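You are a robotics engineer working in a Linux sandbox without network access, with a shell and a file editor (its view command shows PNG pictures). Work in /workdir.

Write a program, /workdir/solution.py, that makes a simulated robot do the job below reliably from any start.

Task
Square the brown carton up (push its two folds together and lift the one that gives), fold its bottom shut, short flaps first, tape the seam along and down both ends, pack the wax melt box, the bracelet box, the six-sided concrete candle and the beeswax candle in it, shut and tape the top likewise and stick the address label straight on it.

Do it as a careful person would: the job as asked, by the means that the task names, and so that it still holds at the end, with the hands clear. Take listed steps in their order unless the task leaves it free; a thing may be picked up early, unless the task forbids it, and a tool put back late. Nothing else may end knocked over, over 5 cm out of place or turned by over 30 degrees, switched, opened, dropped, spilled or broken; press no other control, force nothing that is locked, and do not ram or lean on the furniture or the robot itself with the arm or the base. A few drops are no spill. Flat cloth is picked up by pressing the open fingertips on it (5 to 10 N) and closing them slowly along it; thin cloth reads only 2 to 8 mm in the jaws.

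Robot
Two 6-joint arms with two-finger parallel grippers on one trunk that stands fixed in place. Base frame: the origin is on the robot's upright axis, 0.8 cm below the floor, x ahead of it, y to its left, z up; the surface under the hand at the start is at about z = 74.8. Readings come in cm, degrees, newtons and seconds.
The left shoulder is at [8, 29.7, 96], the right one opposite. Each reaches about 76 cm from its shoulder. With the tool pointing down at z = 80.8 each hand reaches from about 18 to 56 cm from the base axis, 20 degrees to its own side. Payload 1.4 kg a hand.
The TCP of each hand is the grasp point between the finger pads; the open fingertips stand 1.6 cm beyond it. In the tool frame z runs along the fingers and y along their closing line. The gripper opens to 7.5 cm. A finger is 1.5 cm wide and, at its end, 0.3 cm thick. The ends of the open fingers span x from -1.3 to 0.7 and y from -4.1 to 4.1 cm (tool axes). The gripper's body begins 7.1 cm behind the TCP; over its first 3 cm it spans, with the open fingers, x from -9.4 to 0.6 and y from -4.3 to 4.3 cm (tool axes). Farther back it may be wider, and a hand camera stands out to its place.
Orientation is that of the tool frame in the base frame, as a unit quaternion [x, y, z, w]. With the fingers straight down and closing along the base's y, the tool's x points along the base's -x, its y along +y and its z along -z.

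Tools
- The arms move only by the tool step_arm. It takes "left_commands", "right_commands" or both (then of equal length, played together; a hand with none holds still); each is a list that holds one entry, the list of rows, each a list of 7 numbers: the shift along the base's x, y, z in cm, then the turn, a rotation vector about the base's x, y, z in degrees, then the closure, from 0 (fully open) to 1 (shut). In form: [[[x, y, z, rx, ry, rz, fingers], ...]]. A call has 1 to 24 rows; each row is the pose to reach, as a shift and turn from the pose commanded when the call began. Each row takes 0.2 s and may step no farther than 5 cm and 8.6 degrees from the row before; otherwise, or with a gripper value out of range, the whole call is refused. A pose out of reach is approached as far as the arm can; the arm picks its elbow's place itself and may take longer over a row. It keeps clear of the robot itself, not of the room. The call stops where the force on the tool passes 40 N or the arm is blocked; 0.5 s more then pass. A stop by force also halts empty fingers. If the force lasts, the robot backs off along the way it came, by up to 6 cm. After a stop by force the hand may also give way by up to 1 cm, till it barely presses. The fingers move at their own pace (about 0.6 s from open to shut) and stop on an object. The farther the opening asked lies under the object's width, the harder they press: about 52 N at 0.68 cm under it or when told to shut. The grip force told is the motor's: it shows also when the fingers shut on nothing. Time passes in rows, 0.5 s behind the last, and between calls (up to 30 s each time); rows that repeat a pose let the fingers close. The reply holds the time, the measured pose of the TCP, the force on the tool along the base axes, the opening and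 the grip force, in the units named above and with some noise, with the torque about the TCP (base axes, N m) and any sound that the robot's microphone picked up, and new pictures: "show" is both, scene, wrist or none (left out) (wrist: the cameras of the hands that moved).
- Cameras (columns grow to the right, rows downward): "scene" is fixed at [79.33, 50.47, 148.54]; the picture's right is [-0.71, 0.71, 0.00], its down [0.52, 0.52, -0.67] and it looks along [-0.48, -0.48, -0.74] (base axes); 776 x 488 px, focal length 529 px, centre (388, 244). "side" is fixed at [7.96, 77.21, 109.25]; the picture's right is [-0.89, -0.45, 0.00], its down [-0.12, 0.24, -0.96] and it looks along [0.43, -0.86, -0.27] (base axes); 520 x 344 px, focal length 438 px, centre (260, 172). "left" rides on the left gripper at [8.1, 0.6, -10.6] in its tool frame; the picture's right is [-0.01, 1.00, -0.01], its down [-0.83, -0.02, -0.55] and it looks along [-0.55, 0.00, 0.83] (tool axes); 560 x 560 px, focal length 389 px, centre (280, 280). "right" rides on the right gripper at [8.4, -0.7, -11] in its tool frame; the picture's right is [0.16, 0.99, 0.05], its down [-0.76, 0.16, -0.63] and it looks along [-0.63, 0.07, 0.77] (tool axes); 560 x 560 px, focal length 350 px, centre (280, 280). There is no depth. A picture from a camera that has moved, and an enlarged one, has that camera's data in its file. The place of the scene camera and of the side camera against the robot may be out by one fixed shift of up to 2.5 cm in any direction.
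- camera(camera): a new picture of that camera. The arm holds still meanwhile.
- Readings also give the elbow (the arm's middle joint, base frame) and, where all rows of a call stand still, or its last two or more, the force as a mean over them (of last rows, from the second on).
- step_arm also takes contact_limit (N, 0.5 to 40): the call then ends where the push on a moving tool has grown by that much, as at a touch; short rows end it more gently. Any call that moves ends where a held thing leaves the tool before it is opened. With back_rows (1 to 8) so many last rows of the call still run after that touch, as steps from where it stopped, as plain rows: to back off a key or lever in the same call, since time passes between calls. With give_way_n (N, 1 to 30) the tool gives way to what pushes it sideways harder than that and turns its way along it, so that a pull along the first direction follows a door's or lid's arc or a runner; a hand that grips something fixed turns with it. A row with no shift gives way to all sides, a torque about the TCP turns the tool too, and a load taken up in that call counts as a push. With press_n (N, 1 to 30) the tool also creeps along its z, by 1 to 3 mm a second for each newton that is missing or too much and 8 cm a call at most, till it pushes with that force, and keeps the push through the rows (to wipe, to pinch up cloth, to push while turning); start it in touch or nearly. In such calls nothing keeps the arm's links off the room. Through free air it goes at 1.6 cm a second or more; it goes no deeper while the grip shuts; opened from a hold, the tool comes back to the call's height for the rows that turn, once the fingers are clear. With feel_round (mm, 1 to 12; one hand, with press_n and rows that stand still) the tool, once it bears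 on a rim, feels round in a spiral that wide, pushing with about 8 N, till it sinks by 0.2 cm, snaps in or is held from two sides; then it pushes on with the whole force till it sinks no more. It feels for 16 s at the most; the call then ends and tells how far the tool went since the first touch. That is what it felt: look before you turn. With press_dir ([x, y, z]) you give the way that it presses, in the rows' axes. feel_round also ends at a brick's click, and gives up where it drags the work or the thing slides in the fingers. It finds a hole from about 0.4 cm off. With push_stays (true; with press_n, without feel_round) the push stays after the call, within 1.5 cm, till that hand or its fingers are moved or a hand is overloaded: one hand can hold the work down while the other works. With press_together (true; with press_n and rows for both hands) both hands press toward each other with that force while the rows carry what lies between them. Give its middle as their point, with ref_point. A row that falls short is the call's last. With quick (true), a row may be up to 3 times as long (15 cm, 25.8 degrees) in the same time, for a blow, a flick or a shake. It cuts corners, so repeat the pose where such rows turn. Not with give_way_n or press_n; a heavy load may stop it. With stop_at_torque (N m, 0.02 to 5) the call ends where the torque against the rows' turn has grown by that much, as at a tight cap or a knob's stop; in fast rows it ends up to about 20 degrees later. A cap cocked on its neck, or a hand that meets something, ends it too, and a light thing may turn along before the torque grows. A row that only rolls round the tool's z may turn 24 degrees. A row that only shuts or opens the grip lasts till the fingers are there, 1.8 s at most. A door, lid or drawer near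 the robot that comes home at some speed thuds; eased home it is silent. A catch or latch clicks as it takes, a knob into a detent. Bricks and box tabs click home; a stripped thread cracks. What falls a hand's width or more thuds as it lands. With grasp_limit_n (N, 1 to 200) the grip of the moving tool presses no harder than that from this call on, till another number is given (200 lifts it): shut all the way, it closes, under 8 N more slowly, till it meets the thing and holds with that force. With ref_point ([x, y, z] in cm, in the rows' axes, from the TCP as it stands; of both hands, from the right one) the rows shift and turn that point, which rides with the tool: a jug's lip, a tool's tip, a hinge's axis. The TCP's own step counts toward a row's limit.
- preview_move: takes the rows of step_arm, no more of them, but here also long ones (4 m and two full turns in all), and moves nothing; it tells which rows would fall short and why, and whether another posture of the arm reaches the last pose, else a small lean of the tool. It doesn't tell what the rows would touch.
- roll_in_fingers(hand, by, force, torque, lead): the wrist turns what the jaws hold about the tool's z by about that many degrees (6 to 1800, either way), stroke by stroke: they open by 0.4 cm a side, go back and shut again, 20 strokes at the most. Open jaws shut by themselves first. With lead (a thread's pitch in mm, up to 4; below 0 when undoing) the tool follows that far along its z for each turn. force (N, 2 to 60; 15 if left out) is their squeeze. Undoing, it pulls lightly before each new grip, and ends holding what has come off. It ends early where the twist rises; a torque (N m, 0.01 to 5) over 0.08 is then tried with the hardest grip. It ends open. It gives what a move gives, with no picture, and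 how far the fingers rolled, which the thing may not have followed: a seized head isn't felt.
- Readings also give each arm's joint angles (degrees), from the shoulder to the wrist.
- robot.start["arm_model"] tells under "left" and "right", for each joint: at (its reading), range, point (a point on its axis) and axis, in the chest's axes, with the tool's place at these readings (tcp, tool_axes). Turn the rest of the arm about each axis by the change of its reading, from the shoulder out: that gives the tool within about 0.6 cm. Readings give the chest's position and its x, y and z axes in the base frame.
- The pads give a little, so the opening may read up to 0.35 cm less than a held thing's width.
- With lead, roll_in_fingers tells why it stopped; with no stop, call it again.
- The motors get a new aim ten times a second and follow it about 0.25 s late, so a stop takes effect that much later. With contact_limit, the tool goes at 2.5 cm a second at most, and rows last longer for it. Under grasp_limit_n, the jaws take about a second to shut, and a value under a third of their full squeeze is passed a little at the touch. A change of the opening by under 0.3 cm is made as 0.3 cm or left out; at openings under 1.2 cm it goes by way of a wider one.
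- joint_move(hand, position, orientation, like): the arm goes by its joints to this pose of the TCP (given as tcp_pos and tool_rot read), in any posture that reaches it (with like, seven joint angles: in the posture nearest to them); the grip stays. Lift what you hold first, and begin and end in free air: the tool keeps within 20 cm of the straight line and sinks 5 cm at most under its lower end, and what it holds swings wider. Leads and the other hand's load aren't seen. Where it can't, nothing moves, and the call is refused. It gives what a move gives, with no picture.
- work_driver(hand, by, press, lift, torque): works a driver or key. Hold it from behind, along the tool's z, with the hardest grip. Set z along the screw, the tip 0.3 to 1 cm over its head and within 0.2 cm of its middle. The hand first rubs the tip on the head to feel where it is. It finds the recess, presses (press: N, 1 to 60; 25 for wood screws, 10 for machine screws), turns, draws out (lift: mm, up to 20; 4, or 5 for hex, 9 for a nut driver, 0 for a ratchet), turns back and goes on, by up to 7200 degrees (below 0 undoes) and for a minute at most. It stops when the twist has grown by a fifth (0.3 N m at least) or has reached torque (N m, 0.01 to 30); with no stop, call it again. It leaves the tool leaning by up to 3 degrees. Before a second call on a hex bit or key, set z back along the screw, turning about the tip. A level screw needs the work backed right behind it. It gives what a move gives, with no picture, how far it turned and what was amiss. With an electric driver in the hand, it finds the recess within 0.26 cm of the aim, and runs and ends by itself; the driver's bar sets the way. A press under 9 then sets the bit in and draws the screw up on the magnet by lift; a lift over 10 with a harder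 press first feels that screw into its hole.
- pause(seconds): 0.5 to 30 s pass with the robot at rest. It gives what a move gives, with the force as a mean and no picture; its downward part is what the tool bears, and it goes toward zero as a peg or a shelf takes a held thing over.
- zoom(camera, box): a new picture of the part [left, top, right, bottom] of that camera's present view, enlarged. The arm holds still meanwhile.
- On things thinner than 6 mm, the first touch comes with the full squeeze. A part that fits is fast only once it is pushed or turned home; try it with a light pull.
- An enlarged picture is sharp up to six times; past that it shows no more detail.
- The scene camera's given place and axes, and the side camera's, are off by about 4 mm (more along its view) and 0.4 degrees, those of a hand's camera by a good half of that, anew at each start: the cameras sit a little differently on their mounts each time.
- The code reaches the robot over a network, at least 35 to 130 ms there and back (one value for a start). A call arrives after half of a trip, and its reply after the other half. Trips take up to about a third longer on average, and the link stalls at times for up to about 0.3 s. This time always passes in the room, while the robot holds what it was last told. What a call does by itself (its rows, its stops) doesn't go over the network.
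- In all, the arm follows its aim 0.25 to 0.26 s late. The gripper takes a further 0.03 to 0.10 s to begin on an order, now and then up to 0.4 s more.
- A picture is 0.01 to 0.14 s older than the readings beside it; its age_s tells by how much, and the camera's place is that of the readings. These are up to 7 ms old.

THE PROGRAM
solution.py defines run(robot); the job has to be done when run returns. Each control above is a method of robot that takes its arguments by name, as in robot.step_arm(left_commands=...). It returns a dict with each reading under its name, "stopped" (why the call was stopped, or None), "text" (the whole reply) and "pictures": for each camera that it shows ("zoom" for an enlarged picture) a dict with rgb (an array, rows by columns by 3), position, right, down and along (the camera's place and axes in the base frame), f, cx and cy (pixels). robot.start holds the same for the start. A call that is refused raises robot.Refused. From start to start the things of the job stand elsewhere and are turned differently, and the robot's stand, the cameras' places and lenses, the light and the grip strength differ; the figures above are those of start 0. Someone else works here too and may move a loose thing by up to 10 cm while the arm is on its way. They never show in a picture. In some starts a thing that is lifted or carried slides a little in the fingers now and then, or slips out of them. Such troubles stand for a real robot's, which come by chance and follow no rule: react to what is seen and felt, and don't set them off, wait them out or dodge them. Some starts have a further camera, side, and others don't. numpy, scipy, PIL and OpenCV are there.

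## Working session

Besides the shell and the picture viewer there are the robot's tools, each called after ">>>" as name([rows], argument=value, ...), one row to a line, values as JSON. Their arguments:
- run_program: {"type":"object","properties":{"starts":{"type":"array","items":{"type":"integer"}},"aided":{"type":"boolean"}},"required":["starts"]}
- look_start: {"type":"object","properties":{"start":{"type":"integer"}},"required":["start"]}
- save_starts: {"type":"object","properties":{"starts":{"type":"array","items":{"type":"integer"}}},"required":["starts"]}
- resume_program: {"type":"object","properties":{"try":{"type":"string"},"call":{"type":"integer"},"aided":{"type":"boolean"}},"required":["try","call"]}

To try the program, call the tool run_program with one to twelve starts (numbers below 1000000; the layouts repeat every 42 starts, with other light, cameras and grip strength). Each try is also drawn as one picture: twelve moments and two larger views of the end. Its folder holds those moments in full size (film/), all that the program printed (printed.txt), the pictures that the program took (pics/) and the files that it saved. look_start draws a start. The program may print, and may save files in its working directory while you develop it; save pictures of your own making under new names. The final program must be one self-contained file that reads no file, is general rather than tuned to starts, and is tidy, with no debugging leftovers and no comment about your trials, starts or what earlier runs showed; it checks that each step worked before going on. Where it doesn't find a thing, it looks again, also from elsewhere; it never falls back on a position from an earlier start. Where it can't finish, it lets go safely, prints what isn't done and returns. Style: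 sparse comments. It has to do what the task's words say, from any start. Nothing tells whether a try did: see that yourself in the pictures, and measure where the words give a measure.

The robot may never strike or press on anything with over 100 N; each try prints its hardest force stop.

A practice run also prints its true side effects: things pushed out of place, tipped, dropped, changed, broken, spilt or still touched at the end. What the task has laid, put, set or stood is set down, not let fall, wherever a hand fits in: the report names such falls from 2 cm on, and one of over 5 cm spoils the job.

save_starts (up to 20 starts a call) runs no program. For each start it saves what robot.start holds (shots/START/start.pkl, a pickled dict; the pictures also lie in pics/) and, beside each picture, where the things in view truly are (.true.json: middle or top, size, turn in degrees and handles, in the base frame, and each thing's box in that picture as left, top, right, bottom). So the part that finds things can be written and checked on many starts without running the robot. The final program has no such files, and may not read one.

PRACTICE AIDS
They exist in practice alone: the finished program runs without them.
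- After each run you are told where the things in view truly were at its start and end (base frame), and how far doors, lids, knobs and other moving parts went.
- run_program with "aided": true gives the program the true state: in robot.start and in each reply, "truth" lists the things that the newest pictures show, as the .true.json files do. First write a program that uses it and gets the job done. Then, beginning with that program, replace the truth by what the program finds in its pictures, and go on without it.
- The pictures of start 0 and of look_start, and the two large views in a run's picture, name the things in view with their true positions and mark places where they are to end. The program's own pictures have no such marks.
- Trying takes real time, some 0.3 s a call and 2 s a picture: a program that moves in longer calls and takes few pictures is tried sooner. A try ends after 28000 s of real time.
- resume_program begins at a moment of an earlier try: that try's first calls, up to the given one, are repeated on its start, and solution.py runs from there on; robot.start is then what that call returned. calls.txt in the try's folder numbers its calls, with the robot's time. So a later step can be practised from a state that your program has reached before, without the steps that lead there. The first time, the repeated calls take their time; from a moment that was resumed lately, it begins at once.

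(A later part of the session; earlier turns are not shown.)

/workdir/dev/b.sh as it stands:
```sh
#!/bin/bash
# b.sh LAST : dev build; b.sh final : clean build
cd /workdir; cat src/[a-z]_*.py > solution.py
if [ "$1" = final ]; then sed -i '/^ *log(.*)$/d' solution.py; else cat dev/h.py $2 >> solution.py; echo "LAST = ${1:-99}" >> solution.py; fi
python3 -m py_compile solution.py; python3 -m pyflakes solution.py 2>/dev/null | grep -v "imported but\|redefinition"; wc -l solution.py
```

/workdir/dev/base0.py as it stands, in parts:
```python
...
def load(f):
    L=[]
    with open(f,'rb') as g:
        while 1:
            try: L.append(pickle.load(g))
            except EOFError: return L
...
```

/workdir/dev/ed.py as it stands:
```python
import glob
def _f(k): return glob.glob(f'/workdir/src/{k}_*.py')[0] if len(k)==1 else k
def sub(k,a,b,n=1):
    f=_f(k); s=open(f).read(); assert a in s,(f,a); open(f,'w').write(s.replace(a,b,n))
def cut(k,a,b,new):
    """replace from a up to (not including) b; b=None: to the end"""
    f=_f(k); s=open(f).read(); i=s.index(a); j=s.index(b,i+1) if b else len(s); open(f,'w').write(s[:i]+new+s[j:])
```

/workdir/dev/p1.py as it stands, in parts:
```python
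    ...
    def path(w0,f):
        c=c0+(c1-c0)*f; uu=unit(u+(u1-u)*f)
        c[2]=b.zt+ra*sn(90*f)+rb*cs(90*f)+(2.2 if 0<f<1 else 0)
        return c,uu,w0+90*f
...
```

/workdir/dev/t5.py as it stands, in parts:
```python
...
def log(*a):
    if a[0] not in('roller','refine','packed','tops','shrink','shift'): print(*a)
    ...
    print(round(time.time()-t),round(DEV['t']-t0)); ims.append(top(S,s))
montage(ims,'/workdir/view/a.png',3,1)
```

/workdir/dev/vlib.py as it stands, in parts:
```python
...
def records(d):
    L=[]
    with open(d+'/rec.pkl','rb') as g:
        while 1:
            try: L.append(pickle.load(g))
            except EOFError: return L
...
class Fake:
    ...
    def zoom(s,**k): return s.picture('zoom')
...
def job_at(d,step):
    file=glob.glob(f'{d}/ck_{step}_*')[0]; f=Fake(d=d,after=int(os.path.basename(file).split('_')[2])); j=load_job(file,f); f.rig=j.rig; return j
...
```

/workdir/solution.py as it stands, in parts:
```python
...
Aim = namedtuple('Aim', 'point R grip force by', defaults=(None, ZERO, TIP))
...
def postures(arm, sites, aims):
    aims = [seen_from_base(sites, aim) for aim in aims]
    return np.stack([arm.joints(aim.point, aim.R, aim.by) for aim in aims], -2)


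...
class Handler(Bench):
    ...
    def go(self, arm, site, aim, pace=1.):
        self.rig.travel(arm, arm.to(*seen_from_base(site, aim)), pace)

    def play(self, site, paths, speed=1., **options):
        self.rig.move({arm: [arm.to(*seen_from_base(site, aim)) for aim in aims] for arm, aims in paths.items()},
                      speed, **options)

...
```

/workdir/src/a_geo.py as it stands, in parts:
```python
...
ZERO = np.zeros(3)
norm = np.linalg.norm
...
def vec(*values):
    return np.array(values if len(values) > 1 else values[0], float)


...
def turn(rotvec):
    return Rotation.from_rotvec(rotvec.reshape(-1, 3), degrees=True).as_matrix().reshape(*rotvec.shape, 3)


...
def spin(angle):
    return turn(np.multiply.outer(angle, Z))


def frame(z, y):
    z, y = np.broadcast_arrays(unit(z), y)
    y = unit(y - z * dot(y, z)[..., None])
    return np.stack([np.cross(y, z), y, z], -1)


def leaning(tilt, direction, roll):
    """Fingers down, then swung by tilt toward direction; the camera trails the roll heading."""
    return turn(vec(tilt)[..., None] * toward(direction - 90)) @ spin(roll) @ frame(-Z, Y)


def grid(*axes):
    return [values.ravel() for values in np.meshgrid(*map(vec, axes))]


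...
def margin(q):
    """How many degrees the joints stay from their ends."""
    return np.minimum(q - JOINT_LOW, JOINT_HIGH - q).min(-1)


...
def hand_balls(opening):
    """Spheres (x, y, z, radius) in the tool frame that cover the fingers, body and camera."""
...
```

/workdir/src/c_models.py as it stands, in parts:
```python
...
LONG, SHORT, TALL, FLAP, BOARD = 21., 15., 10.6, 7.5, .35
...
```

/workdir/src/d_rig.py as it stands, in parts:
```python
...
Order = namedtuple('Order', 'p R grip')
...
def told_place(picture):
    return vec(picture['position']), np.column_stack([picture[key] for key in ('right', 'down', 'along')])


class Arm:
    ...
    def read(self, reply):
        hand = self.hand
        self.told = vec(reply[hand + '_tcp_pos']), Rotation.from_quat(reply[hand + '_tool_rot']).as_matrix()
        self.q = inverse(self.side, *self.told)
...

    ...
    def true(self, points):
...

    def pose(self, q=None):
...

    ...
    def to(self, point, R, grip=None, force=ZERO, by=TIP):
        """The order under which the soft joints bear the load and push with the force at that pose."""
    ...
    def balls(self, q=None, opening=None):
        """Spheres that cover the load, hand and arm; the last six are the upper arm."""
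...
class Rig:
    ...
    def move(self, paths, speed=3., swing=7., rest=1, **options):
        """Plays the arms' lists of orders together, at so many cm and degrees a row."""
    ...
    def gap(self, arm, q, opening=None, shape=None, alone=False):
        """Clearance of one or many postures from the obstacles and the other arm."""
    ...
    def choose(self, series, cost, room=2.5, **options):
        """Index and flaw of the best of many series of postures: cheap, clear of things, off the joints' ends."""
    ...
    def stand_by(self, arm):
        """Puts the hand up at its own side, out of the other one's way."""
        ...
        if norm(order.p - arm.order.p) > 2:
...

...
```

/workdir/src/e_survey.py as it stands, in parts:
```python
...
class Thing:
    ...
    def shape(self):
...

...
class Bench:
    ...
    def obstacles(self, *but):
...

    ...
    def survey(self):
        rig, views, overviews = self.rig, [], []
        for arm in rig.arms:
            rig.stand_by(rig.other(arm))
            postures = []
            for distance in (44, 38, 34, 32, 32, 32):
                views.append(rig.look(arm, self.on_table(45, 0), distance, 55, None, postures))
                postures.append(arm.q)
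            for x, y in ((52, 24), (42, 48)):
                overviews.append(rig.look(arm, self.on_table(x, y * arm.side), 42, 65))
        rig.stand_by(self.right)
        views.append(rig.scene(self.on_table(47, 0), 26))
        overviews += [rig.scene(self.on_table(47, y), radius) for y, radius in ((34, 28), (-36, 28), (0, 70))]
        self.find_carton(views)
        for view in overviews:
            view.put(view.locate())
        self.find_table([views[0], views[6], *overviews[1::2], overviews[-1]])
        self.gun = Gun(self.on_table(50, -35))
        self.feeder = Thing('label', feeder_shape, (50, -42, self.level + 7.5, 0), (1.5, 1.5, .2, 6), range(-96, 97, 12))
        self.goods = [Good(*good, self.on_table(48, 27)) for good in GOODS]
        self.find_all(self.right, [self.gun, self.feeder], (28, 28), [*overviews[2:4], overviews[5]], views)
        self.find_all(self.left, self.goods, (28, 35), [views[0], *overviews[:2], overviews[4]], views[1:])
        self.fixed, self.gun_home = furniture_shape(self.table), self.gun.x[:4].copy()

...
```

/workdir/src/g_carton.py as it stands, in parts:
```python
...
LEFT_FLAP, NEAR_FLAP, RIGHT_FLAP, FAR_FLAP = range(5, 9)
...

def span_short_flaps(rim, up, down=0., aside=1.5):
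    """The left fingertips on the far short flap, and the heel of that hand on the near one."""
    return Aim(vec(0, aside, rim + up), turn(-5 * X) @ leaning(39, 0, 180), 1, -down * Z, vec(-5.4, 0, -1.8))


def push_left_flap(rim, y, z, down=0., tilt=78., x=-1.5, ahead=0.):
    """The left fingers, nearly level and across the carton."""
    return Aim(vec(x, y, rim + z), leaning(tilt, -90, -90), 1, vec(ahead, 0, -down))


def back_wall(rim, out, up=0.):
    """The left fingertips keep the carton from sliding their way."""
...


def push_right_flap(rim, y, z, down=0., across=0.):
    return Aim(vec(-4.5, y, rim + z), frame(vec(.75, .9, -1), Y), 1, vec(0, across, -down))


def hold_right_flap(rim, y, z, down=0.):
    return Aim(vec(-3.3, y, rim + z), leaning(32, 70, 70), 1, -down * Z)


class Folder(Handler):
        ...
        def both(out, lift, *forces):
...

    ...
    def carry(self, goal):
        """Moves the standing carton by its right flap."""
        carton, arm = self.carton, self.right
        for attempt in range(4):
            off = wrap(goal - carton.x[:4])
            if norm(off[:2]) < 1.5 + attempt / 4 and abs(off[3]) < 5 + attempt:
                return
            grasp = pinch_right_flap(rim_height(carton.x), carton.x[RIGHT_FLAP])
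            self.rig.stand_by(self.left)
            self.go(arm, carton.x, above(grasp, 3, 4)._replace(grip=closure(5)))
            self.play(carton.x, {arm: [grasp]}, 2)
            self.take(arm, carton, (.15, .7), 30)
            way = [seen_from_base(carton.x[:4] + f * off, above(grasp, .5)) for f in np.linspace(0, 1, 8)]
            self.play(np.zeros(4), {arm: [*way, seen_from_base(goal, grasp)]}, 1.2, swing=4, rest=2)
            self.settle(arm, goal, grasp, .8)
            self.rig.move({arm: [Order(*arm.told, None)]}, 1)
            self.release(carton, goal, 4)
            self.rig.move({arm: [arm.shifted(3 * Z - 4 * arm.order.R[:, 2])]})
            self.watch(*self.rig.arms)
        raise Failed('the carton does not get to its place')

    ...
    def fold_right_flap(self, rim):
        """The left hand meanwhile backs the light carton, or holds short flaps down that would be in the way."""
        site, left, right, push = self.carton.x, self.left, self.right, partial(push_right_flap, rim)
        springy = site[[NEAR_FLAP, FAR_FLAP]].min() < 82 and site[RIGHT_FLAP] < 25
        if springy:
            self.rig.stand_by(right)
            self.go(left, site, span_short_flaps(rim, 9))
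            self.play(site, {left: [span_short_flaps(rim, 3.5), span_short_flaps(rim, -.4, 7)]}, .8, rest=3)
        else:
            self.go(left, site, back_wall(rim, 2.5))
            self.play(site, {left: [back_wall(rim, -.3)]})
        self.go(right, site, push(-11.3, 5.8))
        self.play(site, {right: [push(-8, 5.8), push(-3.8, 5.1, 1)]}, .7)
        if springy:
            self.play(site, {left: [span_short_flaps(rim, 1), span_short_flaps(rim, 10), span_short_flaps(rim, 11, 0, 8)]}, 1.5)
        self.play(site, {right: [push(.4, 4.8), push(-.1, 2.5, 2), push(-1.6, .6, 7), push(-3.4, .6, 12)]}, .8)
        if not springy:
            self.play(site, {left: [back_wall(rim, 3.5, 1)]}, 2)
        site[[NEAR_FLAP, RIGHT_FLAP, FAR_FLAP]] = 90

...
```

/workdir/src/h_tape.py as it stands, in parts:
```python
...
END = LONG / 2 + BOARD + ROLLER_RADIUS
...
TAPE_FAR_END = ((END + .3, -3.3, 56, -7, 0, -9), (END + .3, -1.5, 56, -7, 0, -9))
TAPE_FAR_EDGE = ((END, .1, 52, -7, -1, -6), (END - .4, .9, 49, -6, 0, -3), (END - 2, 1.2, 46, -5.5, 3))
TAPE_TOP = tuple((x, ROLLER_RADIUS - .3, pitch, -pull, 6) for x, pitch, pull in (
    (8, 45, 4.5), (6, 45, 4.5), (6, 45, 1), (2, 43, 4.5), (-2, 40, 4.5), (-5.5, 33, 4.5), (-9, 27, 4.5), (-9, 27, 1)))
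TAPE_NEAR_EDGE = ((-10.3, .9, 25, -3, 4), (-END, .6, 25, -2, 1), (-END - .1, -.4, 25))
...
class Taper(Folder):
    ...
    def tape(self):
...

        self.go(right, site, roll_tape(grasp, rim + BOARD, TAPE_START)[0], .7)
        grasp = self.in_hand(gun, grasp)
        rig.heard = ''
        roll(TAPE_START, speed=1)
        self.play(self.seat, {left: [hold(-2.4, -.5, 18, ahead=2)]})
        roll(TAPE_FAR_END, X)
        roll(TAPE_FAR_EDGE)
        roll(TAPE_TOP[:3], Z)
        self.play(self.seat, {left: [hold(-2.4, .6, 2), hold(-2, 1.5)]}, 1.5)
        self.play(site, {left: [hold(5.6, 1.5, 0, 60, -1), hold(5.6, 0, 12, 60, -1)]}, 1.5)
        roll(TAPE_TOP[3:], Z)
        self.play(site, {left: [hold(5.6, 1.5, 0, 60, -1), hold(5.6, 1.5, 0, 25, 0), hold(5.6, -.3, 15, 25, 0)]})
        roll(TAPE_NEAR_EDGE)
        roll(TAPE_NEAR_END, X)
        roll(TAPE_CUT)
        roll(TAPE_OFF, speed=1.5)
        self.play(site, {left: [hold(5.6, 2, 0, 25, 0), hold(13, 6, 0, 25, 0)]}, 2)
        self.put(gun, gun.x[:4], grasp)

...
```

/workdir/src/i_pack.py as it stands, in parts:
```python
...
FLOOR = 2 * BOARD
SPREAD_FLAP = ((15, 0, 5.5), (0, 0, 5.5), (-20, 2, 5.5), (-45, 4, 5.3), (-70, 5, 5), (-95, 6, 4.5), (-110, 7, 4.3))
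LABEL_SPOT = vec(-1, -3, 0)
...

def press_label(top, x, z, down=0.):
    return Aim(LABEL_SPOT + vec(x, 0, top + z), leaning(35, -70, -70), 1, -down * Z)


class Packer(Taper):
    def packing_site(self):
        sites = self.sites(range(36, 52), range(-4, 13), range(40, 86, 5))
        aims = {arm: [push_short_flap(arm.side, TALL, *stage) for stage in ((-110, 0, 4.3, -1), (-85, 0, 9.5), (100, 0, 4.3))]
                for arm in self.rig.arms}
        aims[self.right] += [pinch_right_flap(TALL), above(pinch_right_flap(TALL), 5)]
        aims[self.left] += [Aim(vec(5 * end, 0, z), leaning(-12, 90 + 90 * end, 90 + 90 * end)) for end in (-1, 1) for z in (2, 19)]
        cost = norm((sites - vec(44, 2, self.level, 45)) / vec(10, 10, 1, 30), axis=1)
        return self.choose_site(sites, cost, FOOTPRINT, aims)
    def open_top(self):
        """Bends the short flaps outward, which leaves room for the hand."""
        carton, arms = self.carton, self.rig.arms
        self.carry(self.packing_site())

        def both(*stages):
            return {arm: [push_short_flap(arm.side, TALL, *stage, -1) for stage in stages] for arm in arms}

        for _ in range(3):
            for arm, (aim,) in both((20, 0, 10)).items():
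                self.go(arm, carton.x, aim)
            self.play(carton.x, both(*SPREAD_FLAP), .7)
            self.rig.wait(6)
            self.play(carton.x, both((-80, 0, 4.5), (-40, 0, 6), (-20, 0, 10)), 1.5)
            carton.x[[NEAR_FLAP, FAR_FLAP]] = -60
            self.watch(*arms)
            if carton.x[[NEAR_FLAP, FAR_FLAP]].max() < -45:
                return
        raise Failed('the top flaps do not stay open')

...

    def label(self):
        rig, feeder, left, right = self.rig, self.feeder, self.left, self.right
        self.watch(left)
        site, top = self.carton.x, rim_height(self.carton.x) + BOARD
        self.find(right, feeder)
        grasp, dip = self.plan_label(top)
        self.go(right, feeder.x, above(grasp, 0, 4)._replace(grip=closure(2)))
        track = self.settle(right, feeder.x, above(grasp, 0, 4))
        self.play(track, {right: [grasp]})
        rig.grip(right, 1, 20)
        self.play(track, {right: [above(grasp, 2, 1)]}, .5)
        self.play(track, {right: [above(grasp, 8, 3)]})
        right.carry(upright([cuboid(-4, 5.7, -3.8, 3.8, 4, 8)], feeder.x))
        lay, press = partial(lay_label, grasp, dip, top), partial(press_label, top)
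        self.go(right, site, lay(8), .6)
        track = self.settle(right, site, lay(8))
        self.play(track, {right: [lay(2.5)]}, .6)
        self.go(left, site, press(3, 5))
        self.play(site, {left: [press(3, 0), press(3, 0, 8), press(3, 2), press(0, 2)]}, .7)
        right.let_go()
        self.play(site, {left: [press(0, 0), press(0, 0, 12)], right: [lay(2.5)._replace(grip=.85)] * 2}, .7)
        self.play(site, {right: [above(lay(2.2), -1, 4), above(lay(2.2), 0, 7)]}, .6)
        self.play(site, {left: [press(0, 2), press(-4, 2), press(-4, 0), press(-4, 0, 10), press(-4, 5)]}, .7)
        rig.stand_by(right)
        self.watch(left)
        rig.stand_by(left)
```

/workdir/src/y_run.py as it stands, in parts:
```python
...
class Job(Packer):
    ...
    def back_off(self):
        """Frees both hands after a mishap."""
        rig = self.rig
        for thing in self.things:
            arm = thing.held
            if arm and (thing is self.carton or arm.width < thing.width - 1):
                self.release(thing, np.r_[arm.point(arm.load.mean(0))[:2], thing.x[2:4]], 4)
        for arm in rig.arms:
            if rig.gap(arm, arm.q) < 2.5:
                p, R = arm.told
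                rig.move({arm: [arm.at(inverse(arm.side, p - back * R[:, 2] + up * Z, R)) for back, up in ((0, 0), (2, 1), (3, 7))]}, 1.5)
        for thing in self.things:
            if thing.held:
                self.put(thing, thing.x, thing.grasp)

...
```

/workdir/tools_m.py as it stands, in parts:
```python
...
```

```bash
cd /workdir; sed -n 1,200p dev/vlib.py | sed -n '/^def records/,$p'; cat dev/kin.py; cat > /tmp/g.py <<'EOF'
exec(open('dev/vlib.py').read())
def name(arm,k,n):
    if k>=n-14: return 'link%d'%(k-(n-14))
    return str(hand_balls(arm.width)[k].round(1))
for run,s,calls in (('068',4,(230,321,323,331,462)),('068',9,(188,277,407)),('068',12,(166,257,259,268,269)),('068',16,(301,302)),('067',9,(190,191,192))):
    d=f'runs/{run}_start{s}'; j=job_at(f'runs/068_start{s}',5)
    for n,tool,k,r in (records(d) if not isinstance(records(d),dict) else [(n,*v) for n,v in records(d).items()]):
        for a in j.rig.arms:
            if a.hand+'_tcp_pos' in r: a.read(r)
        if n in calls:
            out=[]
            for zero in (0,1):
                es=[a.error for a in j.rig.arms]
                if zero:
                    for a in j.rig.arms: a.error=0*a.error
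                (c1,r1),(c2,r2)=(a.balls() for a in j.rig.arms); G=cdist(c1,c2)-r2-r1[:,None]; a,b=np.unravel_index(G.argmin(),G.shape)
                out.append('%.1f %s %s'%(G.min(),name(j.left,a,len(r1)),name(j.right,b,len(r2))))
                for a,e in zip(j.rig.arms,es): a.error=e
            print(s,n,'STOP' if any('reach' in x for x in r) else 'ok',*out,sep=' | ')
EOF
python3 /tmp/g.py
```

```text
def records(d):
    L=[]
    with open(d+'/rec.pkl','rb') as g:
        while 1:
            try: L.append(pickle.load(g))
            except EOFError: return L
import functools
@functools.cache
def pic_files(d):
    F=sorted((f for f in glob.glob(d+'/pics/*.png') if '/000_' not in f),key=lambda f:int(os.path.basename(f).split('_')[0]))
    N=[x[0] for x in records(d) if x[1] in('camera','zoom')]; assert len(F)>=len(N),(len(F),len(N)); return dict(zip(N,F[len(F)-len(N):]))
class Fake:
    """Kinematic stand-in; with a run folder it replays that run's pictures and the readings before them."""
    Refused=KeyError
    def __init__(s,start=None,d=None,after=0):
        s.d=d; s.start=start or (pickle.load(open(d+'/start.pkl','rb')) if not after else None); s.L=[x for x in records(d) if x[0]>after] if d else None; s.rig=None; s.truth={}
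    def state(s):
        r={'stopped':None}
        if s.L is not None:
            for n,tool,k,x in s.L:
                if tool in('camera','zoom'): break
                r.update({a:b for a,b in x.items() if a.startswith(('left_','right_'))})
        return r
    def step_arm(s,**k):
        r=s.state()
        for a in s.rig.arms:
            if a.hand+'_commands' in k:
                rows=vec(k[a.hand+'_commands'][0]); assert np.isfinite(rows).all() and len(rows)<=24
                if s.L is None:
                    r.update({a.hand+'_tcp_pos':a.order.p+rows[-1,:3],a.hand+'_tool_rot':Rotation.from_matrix(turn(rows[-1,3:6])@a.order.R).as_quat(),a.hand+'_grip_width':7.5*(1-rows[-1,6]),a.hand+'_contact_force':ZERO})
        DEV['t']+=.2*len(rows)+.6; return r
    def pause(s,**k): return s.state()
    joint_move=pause
    def picture(s,name):
        if s.L is None: return {'pictures':{name:s.start['pictures']['scene' if name=='zoom' else name]}}
        r=s.state()
        while s.L[0][1] not in('camera','zoom'): s.L.pop(0)
        n,tool,k,x=s.L.pop(0); DEV['n']=n
        for t in x.get('truth',[]): DEV['truth'][t['name']]=t; DEV['seen'][t['name']]=n
        return {**r,'pictures':{name:{**x['pictures'][name],'rgb':cv2.imread(pic_files(s.d)[n])[...,::-1].copy()}}}
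    def camera(s,camera): return s.picture(camera)
    def zoom(s,**k): return s.picture('zoom')
def fake_job(**k):
    f=Fake(**k); j=Job(f); f.rig=j.rig; return j
def job_at(d,step):
    file=glob.glob(f'{d}/ck_{step}_*')[0]; f=Fake(d=d,after=int(os.path.basename(file).split('_')[2])); j=load_job(file,f); f.rig=j.rig; return j
def views_at(d,step,calls):
    """The job as of a checkpoint, and the views of the given picture calls."""
    j=job_at(d,step); V=[]; R=records(d)
    for c in calls:
        for n,tool,k,x in R:
            if n<c:
                for a in j.rig.arms:
                    if a.hand+'_tcp_pos' in x: a.read(x)
        j.rig.robot.L=[x for x in R if x[0]>=c]; n,tool,k,x=j.rig.robot.L[0]
        V.append(j.rig.scene(vec(45,0,80),20) if tool=='zoom' else j.rig.view(getattr(j,k['camera'])))
    return j,V
__name__='x'
exec(open('/workdir/dev/lay.py').read())
def kin(s):
    f=Fake(start=pickle.load(open(f'/workdir/runs/057_start{s}/start.pkl','rb'))); j=load_job(f'/tmp/job_{s}.pkl',f); j.rig.robot=f; f.rig=j.rig
    return j
Bench.recognise=lambda *a,**k:True
Rig.view=lambda *a:None
_take=Handler.take
Handler.take=lambda s,arm,th,w,*a:_take(s,arm,th,(-1,9),*a)
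_coax=Handler.coax
def coax(s,g): _coax(s,g); g.x[:3]-=4*unit((g.x[:3]-shoulder(1))*[1,1,0])
Handler.coax=coax
def wt(s): s.carton.x[4]=90
Folder.watch_tube=wt
Folder.watch=lambda s,*arms:[s.rig.look(a,s.carton.x[:3]+rim_height(s.carton.x)*Z,32,50) for a in arms]
Handler.in_hand=lambda s,i,g:g
roller_state=lambda *a:()
miss=lambda *a:''
fit=lambda m,x,*a,**k:Fit(.6,x,None)
_sb=Rig.stand_by
_log=log
def log(*a):
    if a[0] not in('roller','refine','packed','tops','shrink','shift'): print(*a)
def mv(s,paths,*a,**k):
    fr=[f for f in traceback.extract_stack() if f.name not in ('mv','travel','grip','go','play')]
    m={arm.hand[0]:round(min(margin(inverse(arm.side,*o[:2])) for o in paths[arm])) for arm in paths}
    _move(s,paths,*a,**k)
    (c1,r1),(c2,r2)=(arm.balls() for arm in s.arms); gap=(cdist(c1,c2)-r2-r1[:,None]).min()
    if min(m.values())<-1 or gap<1: print('  !',fr[-1].name,fr[-1].lineno,m,'gap %.1f'%gap)
Rig.move=mv
ims=[]
for s in []:
    j=kin(s); print('##',s,j.carton.x); t=time.time(); t0=DEV['t']
    S=[(j.screens(),(190,190,190)),(j.fixed,(0,0,0))]
    try:
        j.make_room()
        def sb(r,arm):
            j.carton.x[:4]=j.goal; _sb(r,arm)
        Rig.stand_by=sb
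        j.drag(); Rig.stand_by=_sb; S+=[(j.screens(),(200,0,0))]; j.break_open(0); j.carton.x[4]=40; j.square()
        for st in j.STEPS[3:]: getattr(j,st)()
        S+=[(j.carton.shape,(0,0,255))]
    except Failed as e: print('FAILED',e,[f.name for f in traceback.extract_tb(e.__traceback__)])
    Rig.stand_by=_sb
    print(round(time.time()-t),round(DEV['t']-t0)); ims.append(top(S,s))

def upto(s,last):
    global log
    j=kin(s); L=log; log=lambda *a:None
    j.make_room()
    def sb(r,arm):
        j.carton.x[:4]=j.goal; _sb(r,arm)
    Rig.stand_by=sb; Rig.move=_move
    j.drag(); Rig.stand_by=_sb; j.break_open(0); j.carton.x[4]=40; j.square()
    for st in j.STEPS[3:last+1]: getattr(j,st)()
    log=L; Rig.move=mv
    return j
4 | 230 | ok | 1.8 [-2.1 -0.5  0.   0.5] [-2.1 -0.5  0.   0.5] | 1.2 [-2.1 -0.5  0.   0.5] [-2.1 -0.5  0.   0.5]
4 | 321 | STOP | 2.0 link1 link0 | 1.9 link1 link0
4 | 323 | ok | 1.7 [ -4.4   0.  -13.    2.9] link0 | 1.7 [ -4.4   0.  -13.    2.9] link0
4 | 331 | ok | 0.8 link0 link0 | 0.6 link0 link0
4 | 462 | STOP | 1.7 link0 [-0.9  2.7 -6.7  1.5] | 1.4 link0 [-0.9  2.7 -6.7  1.5]
9 | 188 | ok | 1.0 [-2.1 -0.5  0.   0.5] [-2.1 -0.5  0.   0.5] | 1.0 [-2.1 -0.5  0.   0.5] [-2.1 -0.5  0.   0.5]
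9 | 277 | ok | 0.5 link0 link0 | 1.7 link0 link0
9 | 407 | STOP | 1.7 link0 [-0.9  2.7 -6.7  1.5] | 1.6 link0 [-3.4  2.7 -6.7  1.5]
12 | 166 | ok | 1.2 [-7.  -1.2 -4.6  1.2] [-7.   1.2 -4.6  1.2] | 0.7 [-8.4 -2.7 -6.7  1.5] [-7.   1.2 -4.6  1.2]
12 | 257 | STOP | 1.9 link0 link0 | 1.9 link1 link0
12 | 259 | STOP | 1.4 [-3.4 -2.7 -6.7  1.5] link0 | 1.7 [-3.4 -2.7 -6.7  1.5] link0
12 | 268 | ok | 0.2 link3 link0 | -0.1 link3 link0
12 | 269 | STOP | 2.6 link1 link0 | 1.9 link1 link0
16 | 301 | STOP | 1.4 link0 link0 | 1.4 link0 link0
16 | 302 | STOP | 1.7 [-5.9 -2.7 -6.7  1.5] link0 | 2.2 [-3.4 -2.7 -6.7  1.5] link0
9 | 190 | ok | 0.6 [-2.1 -0.5  0.   0.5] [-7.   1.2 -4.6  1.2] | 0.7 [-2.1 -0.5  0.   0.5] [-7.   1.2 -4.6  1.2]
9 | 191 | ok | -0.2 [-1.1  0.2  1.3  0.2] [-4.4 -1.  -3.   1. ] | -0.0 [-1.1  0.2  1.3  0.2] [-4.4 -1.  -3.   1. ]
9 | 192 | ok | -0.2 [-1.1 -0.2  1.3  0.2] [-2.1 -0.5  0.   0.5] | -0.1 [-2.1 -0.5  0.   0.5] [-2.1 -0.5  0.   0.5]
```

```bash
cd /workdir; cat > /tmp/g.py <<'EOF'
exec(open('dev/vlib.py').read())
def name(arm,k,n):
    if k>=n-14: return 'link%d'%(k-(n-14))
    return str(hand_balls(0)[k].round(1))
j=job_at('runs/068_start9',11); site=vec(48.5,-4.5,j.level,31); rim=TALL+BOARD+.1
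def G(l,r):
    ql,qr=postures(j.left,site,[l])[0],postures(j.right,site,[r])[0]
    (c1,r1),(c2,r2)=j.left.balls(ql,0),j.right.balls(qr,0); g=cdist(c1,c2)-r2-r1[:,None]; a,b=np.unravel_index(g.argmin(),g.shape)
    return '%.1f %s %s m%d/%d'%(g.min(),name(j.left,a,len(r1)),name(j.right,b,len(r2)),margin(ql),margin(qr))
for lx in (0,-1.5):
  for x in (-4.5,-2,0,2):
    for zv in ((.75,.9,-1),(.6,1.1,-1),(.6,1.4,-1)):
        l=span_short_flaps(rim,-.4); l=l._replace(point=l.point+lx*X)
        print(lx,x,zv,*[G(l,Aim(vec(x,y,rim+z),frame(vec(zv),Y),1)) for y,z in ((-5,5.3),(-3.8,5.1))],sep=' | ')
EOF
python3 /tmp/g.py
```

```text
0 | -4.5 | (0.75, 0.9, -1) | 0.2 link0 [-0.9  2.7 -6.7  1.5] m11/39 | -1.0 link0 [-0.9  2.7 -6.7  1.5] m11/39
0 | -4.5 | (0.6, 1.1, -1) | 1.1 link0 [-0.9  2.7 -6.7  1.5] m11/28 | -0.0 link0 [-0.9  2.7 -6.7  1.5] m11/32
0 | -4.5 | (0.6, 1.4, -1) | 2.1 link0 [-0.9  2.7 -6.7  1.5] m11/18 | 0.9 link0 [-0.9  2.7 -6.7  1.5] m11/22
0 | -2 | (0.75, 0.9, -1) | 0.2 link0 [-0.9  2.7 -6.7  1.5] m11/39 | -0.9 link0 [-0.9  2.7 -6.7  1.5] m11/40
0 | -2 | (0.6, 1.1, -1) | 1.5 link0 [-0.9  2.7 -6.7  1.5] m11/26 | 0.4 link0 [-0.9  2.7 -6.7  1.5] m11/29
0 | -2 | (0.6, 1.4, -1) | 2.5 link0 [-0.9  2.7 -6.7  1.5] m11/14 | 1.4 link0 [-0.9  2.7 -6.7  1.5] m11/19
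0 | 0 | (0.75, 0.9, -1) | 1.0 link0 [-0.9  2.7 -6.7  1.5] m11/39 | -0.0 link0 [-0.9  2.7 -6.7  1.5] m11/40
0 | 0 | (0.6, 1.1, -1) | 2.4 link0 [-0.9  2.7 -6.7  1.5] m11/23 | 1.4 link0 [-0.9  2.7 -6.7  1.5] m11/26
0 | 0 | (0.6, 1.4, -1) | 2.7 [-0.9  2.7 -6.7  1.5] [-1.1  0.2  1.3  0.2] m11/10 | 1.6 [-0.9  2.7 -6.7  1.5] [-1.1  0.2  1.3  0.2] m11/15
0 | 2 | (0.75, 0.9, -1) | 2.1 link0 [-0.9  2.7 -6.7  1.5] m11/38 | 1.3 link0 [-0.9  2.7 -6.7  1.5] m11/40
0 | 2 | (0.6, 1.1, -1) | 2.9 [-0.9  2.7 -6.7  1.5] [0.4 0.2 1.3 0.2] m11/13 | 1.8 [-0.9  2.7 -6.7  1.5] [0.4 0.2 1.3 0.2] m11/19
0 | 2 | (0.6, 1.4, -1) | 2.8 [-0.9  2.7 -6.7  1.5] [0.4 0.2 1.3 0.2] m11/-14 | 1.9 [-0.9  2.7 -6.7  1.5] [0.4 0.2 1.3 0.2] m11/0
-1.5 | -4.5 | (0.75, 0.9, -1) | 0.0 link0 [-0.9  2.7 -6.7  1.5] m13/39 | -1.1 link0 [-0.9  2.7 -6.7  1.5] m13/39
-1.5 | -4.5 | (0.6, 1.1, -1) | 1.2 link0 [-0.9  2.7 -6.7  1.5] m13/28 | 0.1 link0 [-0.9  2.7 -6.7  1.5] m13/32
-1.5 | -4.5 | (0.6, 1.4, -1) | 2.2 link0 [-0.9  2.7 -6.7  1.5] m13/18 | 1.1 link0 [-0.9  2.7 -6.7  1.5] m13/22
-1.5 | -2 | (0.75, 0.9, -1) | 0.7 link0 [-0.9  2.7 -6.7  1.5] m13/39 | -0.3 link0 [-0.9  2.7 -6.7  1.5] m13/40
-1.5 | -2 | (0.6, 1.1, -1) | 2.1 link0 [-0.9  2.7 -6.7  1.5] m13/26 | 1.1 link0 [-0.9  2.7 -6.7  1.5] m13/29
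-1.5 | -2 | (0.6, 1.4, -1) | 2.6 [-3.4  2.7 -6.7  1.5] [0.4 0.2 1.3 0.2] m13/14 | 1.4 [-3.4  2.7 -6.7  1.5] [0.4 0.2 1.3 0.2] m13/19
-1.5 | 0 | (0.75, 0.9, -1) | 1.8 link0 [-0.9  2.7 -6.7  1.5] m13/39 | 1.0 link0 [-0.9  2.7 -6.7  1.5] m13/40
-1.5 | 0 | (0.6, 1.1, -1) | 2.8 [-0.9  2.7 -6.7  1.5] [0.4 0.2 1.3 0.2] m13/23 | 1.7 [-0.9  2.7 -6.7  1.5] [0.4 0.2 1.3 0.2] m13/26
-1.5 | 0 | (0.6, 1.4, -1) | 2.9 [-0.9  2.7 -6.7  1.5] [0.4 0.2 1.3 0.2] m13/10 | 1.8 [-0.9  2.7 -6.7  1.5] [0.4 0.2 1.3 0.2] m13/15
-1.5 | 2 | (0.75, 0.9, -1) | 3.3 link0 [-0.9  2.7 -6.7  1.5] m13/38 | 2.2 [-0.9  2.7 -6.7  1.5] [0.1 0.5 0.  0.5] m13/40
-1.5 | 2 | (0.6, 1.1, -1) | 3.5 [-0.9  2.7 -6.7  1.5] [0.4 0.2 1.3 0.2] m13/13 | 2.5 [-0.9  2.7 -6.7  1.5] [0.1 0.5 0.  0.5] m13/19
-1.5 | 2 | (0.6, 1.4, -1) | 3.3 [-0.9  2.7 -6.7  1.5] [0.4 0.2 1.3 0.2] m13/-14 | 2.6 [-0.9  2.7 -6.7  1.5] [0.4 0.2 1.3 0.2] m13/0
```

```bash
cd /workdir; ls view pics | head -40; cat dev/e19.py | head -40; python3 - <<'EOF'
import json
for t in json.load(open('shots/9/pics/000_scene.true.json')) if False else []: pass
import glob
f=glob.glob('shots/9/**/*scene*.true.json',recursive=True); print(f)
d=json.load(open(f[0])); 
L=d if isinstance(d,list) else d.get('things',d)
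for t in L:
    if 'label' in t['name'] or 'inside' in t['name'] or t['name']=='brown carton': print(t)
print([t['name'] for t in L if 'brown' not in t['name']])
EOF
```

```text
pics:

view:
a.png
b.png
def run(robot):
    b=resume(robot,'052',162); b.zt=74.8
    d=A(cs(32),sn(32),0); n=np.cross(Z,d); L=A(44.3,-.7,93.2)-3*n
    def pose(back,g,lean=12,dz=0):
        e=rot(Z,35)@d; z=e*cs(12)-Z*sn(12); R=rot(n,lean-12)@rot(d,7)@frame(z,Z)
        return (*chk('right',L-d*5.6-n*2.0-back*d+dz*Z,R),g)
    def lab(tag,P=L):
        both(b,tag,P,13); t=b.truth['address label']; print(b.n,tag,(A(d,n,Z)@(t['centre']-L)).round(1),t['yaw']+90,t['tilt'],t['foot_top_z']); b.rep(tag)
    RL=thr(35,-38,-38)
    P=lambda s,z,F=0,t=0: push('left',L+s*d+z*Z+t*n,RL,-F*Z,1)
    jm(b,'left',P(3,5)); b.go(left=[P(3,1),P(3,0),P(3,0,8)],v=.7,hold=2); lab('a')
    b.go(left=[P(3,2),P(0,2),P(0,0),P(0,0,12)],right=[pose(-.3,.85,18,2.5)]*4,v=.7,hold=2); lab('b')
    b.go(right=pose(1.5,.85,18,2.2),v=.6,hold=3); lab('c')
    b.go(right=pose(4,.85,18,2.2),v=.6,hold=3); lab('d')
    b.go(right=pose(8,.85,28,4),v=1,hold=3); lab('e')
    b.go(left=[P(0,2),P(-4,2),P(-4,0),P(-4,0,10)],v=.7,hold=2)
    b.go(left=[P(-4,2),P(-4,6,0,10)],v=1.5,hold=2); lab('f')
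['shots/9/pics/000_scene.true.json']
{'name': 'brown carton', 'centre': [43.0, 7.0, 74.9], 'size': [21.0, 10.6, 0.4], 'yaw': -70.0, 'tilt': 0, 'foot_top_z': [74.7, 75.1], 'box': [334, 236, 424, 279]}
{'name': 'brown carton inside', 'top': [38.5, 5.4, 82.6], 'size': [19.8, 13.8], 'yaw': -70.0}
{'name': 'address label', 'centre': [59.9, -46.1, 82.2], 'size': [7.6, 11.4, 0.0], 'yaw': -49.0, 'tilt': 0, 'foot_top_z': [82.2, 82.3], 'box': [174, 73, 226, 108]}
['wax melt box', 'bracelet box', 'six-sided concrete candle', 'beeswax candle', 'address label', 'red tape gun']
```

```bash
cd /workdir; ls runs/002*/pics runs/003*/pics 2>/dev/null | grep png | head -20; cat > /tmp/g.py <<'EOF'
exec(open('dev/vlib.py').read())
import json
best=[]
for d in ('runs/068_start9','runs/068_start4'):
  j=job_at(d,5); c=j.table[:3]+spin(j.table[3])@vec(55,0,14)
  for f in glob.glob(d+'/pics/*.json'):
    if 'true' in f or 'zoom' in f or 'scene' in f: continue
    p=json.load(open(f))
    try: e,R=told_place(p)
    except Exception as x: print(p); break
    v=(c-e)@R
    if v[2]>0: best.append((norm(v[:2])/v[2]+v[2]/100,f))
print(sorted(best)[:4])
ims=[cv2.imread(f.replace('.json','.png')) for _,f in sorted(best)[:2]]
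cv2.imwrite('view/a.png',np.hstack([cv2.resize(i,(700,700)) for i in ims]))
EOF
python3 /tmp/g.py
```

```text
001_zoom.png
005_zoom.png
006_zoom.png
[(np.float64(0.7043310860942428), 'runs/068_start4/pics/245_left.json'), (np.float64(0.7097045960615265), 'runs/068_start4/pics/506_left.json'), (np.float64(0.8003487098837573), 'runs/068_start4/pics/537_left.json'), (np.float64(0.8176898628906338), 'runs/068_start9/pics/077_left.json')]
```

View /workdir/view/a.png

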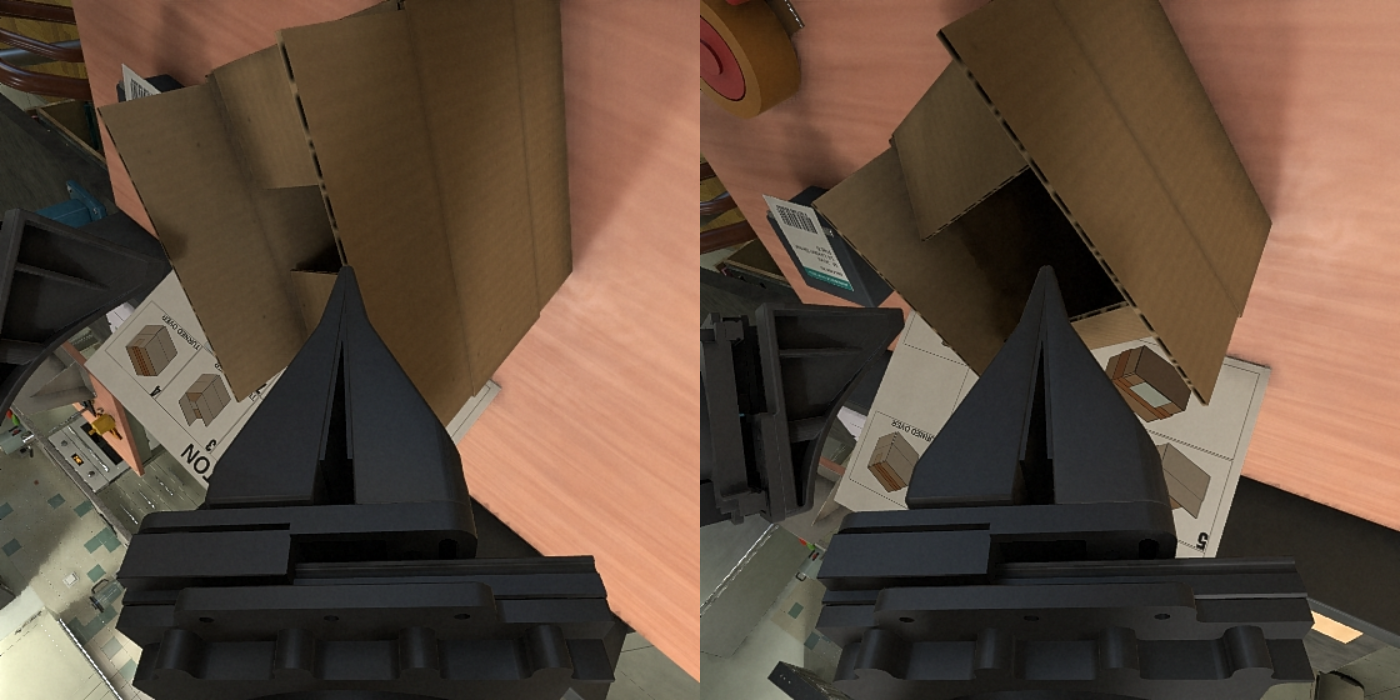

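```bash
cd /workdir; ls runs/002*/pics/*.png runs/003*/pics/*.png; python3 - <<'EOF'
import cv2,glob,numpy as np
F=sorted(glob.glob('runs/00[23]*/pics/*zoom.png'))
ims=[cv2.imread(f) for f in F]
cv2.imwrite('view/a.png',np.hstack([cv2.resize(i,None,fx=480/i.shape[0],fy=480/i.shape[0]) for i in ims]))
EOF
```

```text
runs/003_start8/pics/001_zoom.png
runs/003_start8/pics/005_zoom.png
runs/003_start8/pics/006_zoom.pngls: cannot access 'runs/002*/pics/*.png': No such file or directory
```

View /workdir/view/a.png

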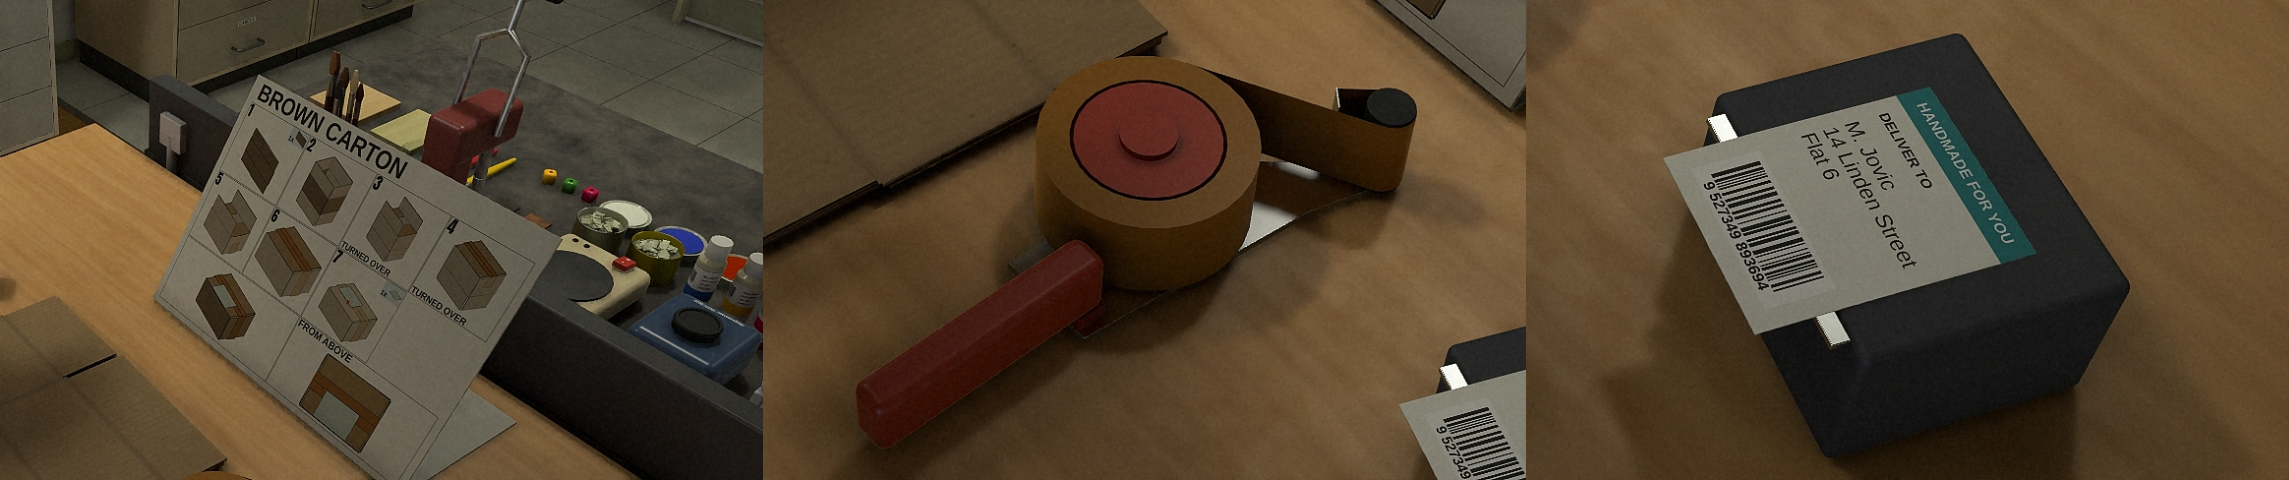

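```bash
cd /workdir; cat > /tmp/e.py <<'EOF'
import sys; sys.path.insert(0,'dev')
from ed import *
cut('g', 'def span_short_flaps', 'def push_left_flap', '''def span_short_flaps(rim, x, y, z, down=0.):
    """The left fingertips on the far short flap, and the heel of that hand on the near one."""
    return Aim(vec(x, y, rim + z), turn(-5 * X) @ leaning(39, 0, 180), 1, -down * Z, vec(-5.4, 0, -1.8))


''')
cut('g', 'def push_right_flap', 'def hold_right_flap', '''def push_right_flap(rim, y, z, down=0., x=-4.5):
    return Aim(vec(x, y, rim + z), frame(vec(.75, .9, -1), Y), 1, -down * Z)


''')
cut('g', '        site, left, right, push = self.carton.x, self.left, self.right, partial(push_right_flap, rim)', '        if not springy:', '''        site, left, right = self.carton.x, self.left, self.right
        springy = site[[NEAR_FLAP, FAR_FLAP]].min() < 82 and site[RIGHT_FLAP] < 25
        push, span = partial(push_right_flap, rim, x=2 if springy else -4.5), partial(span_short_flaps, rim)
        if springy:
            self.rig.stand_by(right)
            self.go(left, site, span(.3, 1.5, 9))
            self.play(site, {left: [span(.3, 1.5, 3.5), span(-.2, 1.5, 1.2, 3), span(-1.3, 1.5, -.4, 8)]}, .8, rest=3)
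        else:
            self.go(left, site, back_wall(rim, 2.5))
            self.play(site, {left: [back_wall(rim, -.3)]})
        self.go(right, site, push(-11.3, 5.8))
        self.play(site, {right: [push(-8, 5.8), push(-4.3, 5.2, 1)]}, .7)
        if springy:
            self.play(site, {left: [span(-1.3, 1.5, 1), span(-1.3, 2, 10), span(-1.3, 9, 11)]}, 1.5)
        self.play(site, {right: [push(.4, 4.8), push(-.1, 2.5, 2), push(-1.6, .6, 7), push(-3.4, .6, 12)]}, .8)
''')
sub('h', '(8, 45, 4.5), (6, 45, 4.5), (6, 45, 1), (2, 43, 4.5)', '(8.6, 45, 3.5), (8.6, 45, 1), (5.5, 44, 4.5), (2, 43, 4.5)')
sub('h', 'TAPE_TOP[:3]', 'TAPE_TOP[:2]'); sub('h', 'TAPE_TOP[3:]', 'TAPE_TOP[2:]')
sub('h', '(END - 2, 1.2, 46, -5.5, 3)', '(END - 1.8, 1.2, 46, -4.5, 3)')
cut('i', '            for arm, (aim,) in both((20, 0, 10))', '            self.play(carton.x, both(*SPREAD', '''            for arm, (aim,) in both((9, 0, 10)).items():
                self.go(arm, carton.x, aim)
''')
sub('i', 'SPREAD_FLAP = ((15, 0, 5.5)', 'SPREAD_FLAP = ((12, 0, 5.5)')
cut('i', 'def press_label', 'class Packer', '''def press_label(top, R, x, z, down=0.):
    return Aim(LABEL_SPOT + vec(x, 0, top + z), R, 1, -down * Z)


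''')
sub('i', '''        lay, press = partial(lay_label, grasp, dip, top), partial(press_label, top)
''', '''        lay = partial(lay_label, grasp, dip, top)
''')
sub('i', '''        self.go(left, site, press(3, 5))
''', '''        press = self.plan_pressing(top)
        self.go(left, site, press(3, 5))
''')
sub('i', '    def label(self):', '''    def plan_pressing(self, top):
        """How the left fingers get at the label while the right ones hold it."""
        tilt, azimuth, roll = grid(range(20, 66, 5), range(-140, -19, 10), range(-60, 61, 20))
        R = leaning(tilt, azimuth, azimuth + roll)
        q = postures(self.left, self.carton.x, [press_label(top, R, x, z) for x, z in ((3, 5), (0, 2), (0, 0))])
        best, flaw = self.rig.choose({self.left: q}, abs(tilt - 35) / 80 + abs(roll) / 120, 1.5, opening=0,
                                     shape=self.obstacles(self.carton))
        log('press', flaw, tilt[best], azimuth[best], roll[best], margin(q[best]).round())
        return partial(press_label, top, R[best])

    def label(self):''')
cut('y', '        for arm in rig.arms:\n            if rig.gap', '        for thing in self.things:\n            if thing.held:', '''        rig.move({arm: [Order(arm.told[0] - back * arm.told[1][:, 2] + vec(0, aside * arm.side, up), arm.told[1], None)
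                        for back, aside, up in ((0, 0, 0), (2, 0, 1), (3, 1, 7))]
                  for arm in rig.arms if rig.gap(arm, arm.q) < 2.5}, 1.5)
''')
EOF
python3 /tmp/e.py; cat > /tmp/e.py <<'EOF'
import sys; sys.path.insert(0,'dev')
from ed import *
cut('y', '        rig.move({arm: [Order(', '        for thing in self.things:\n            if thing.held:', '''        poses = {arm: arm.pose() for arm in rig.arms if rig.gap(arm, arm.q) < 2.5}
        rig.move({arm: [arm.to(p - back * R[:, 2] + vec(0, aside * arm.side, up), R, by=ZERO)
                        for back, aside, up in ((0, 0, 0), (2, 0, 1), (3, 1, 7))] for arm, (p, R) in poses.items()}, 1.5)
''')
EOF
python3 /tmp/e.py; dev/b.sh 99; python3 dev/t5.py 9 4 3 7 2>&1 | grep '!\|label\|press\|Error\|FAIL' | cut -c1-200
```

```text
2022 solution.py
  ! tape 61 {'l': 30} gap -0.5
  ! roll 46 {'r': 25} gap -0.1
  ! roll 46 {'r': 29} gap -0.7
  ! tape 61 {'l': 34} gap -0.5
  ! roll 46 {'r': 22} gap -0.2
  ! roll 46 {'r': 27} gap -0.8
label 0.1783563978432682 -30.0 16.0 -1.0 [14. 12. 13. 15.  8.] [4.   4.   4.   0.43 2.89]
press 4.3142905094597666 65.0 -130.0 0.0 [12. 22. 22.]
  ! tape 61 {'l': 31} gap -0.5
  ! roll 46 {'r': 24} gap -0.0
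  ! roll 46 {'r': 28} gap -0.7
  ! tape 61 {'l': 31} gap -0.5
  ! roll 46 {'r': 22} gap -0.2
  ! roll 46 {'r': 26} gap -0.9
label 0.017987875278750242 35.0 12.0 1.0 [24. 20. 21. 25. 17.] [4.   4.   4.   0.44 3.01]
press 0.9555883135521441 50.0 -110.0 60.0 [22. 37. 39.]
  ! tape 61 {'l': 29} gap -0.6
  ! roll 46 {'r': 27} gap -0.0
  ! roll 46 {'r': 30} gap -0.7
  ! tape 61 {'l': 31} gap -0.5
  ! roll 46 {'r': 25} gap -0.2
  ! roll 46 {'r': 29} gap -0.8
label 0.0 25.0 12.0 1.0 [34. 33. 34. 20. 12.] [4.   4.   4.   0.46 2.93]
press 0.73779267034337 40.0 -100.0 60.0 [20. 35. 38.]
  ! tape 61 {'l': 29} gap -0.5
  ! roll 46 {'r': 27} gap -0.1
  ! roll 46 {'r': 30} gap -0.7
  ! fold_right_flap 381 {'r': -3} gap 7.9
  ! tape 61 {'l': 29} gap -0.5
  ! roll 46 {'r': 25} gap -0.3
  ! roll 46 {'r': 30} gap -0.8
label 0.0 25.0 12.0 1.0 [13. 12. 12. 23. 15.] [4.   3.64 3.76 0.46 2.93]
press 0.7377926703432336 40.0 -100.0 60.0 [20. 35. 38.]
```

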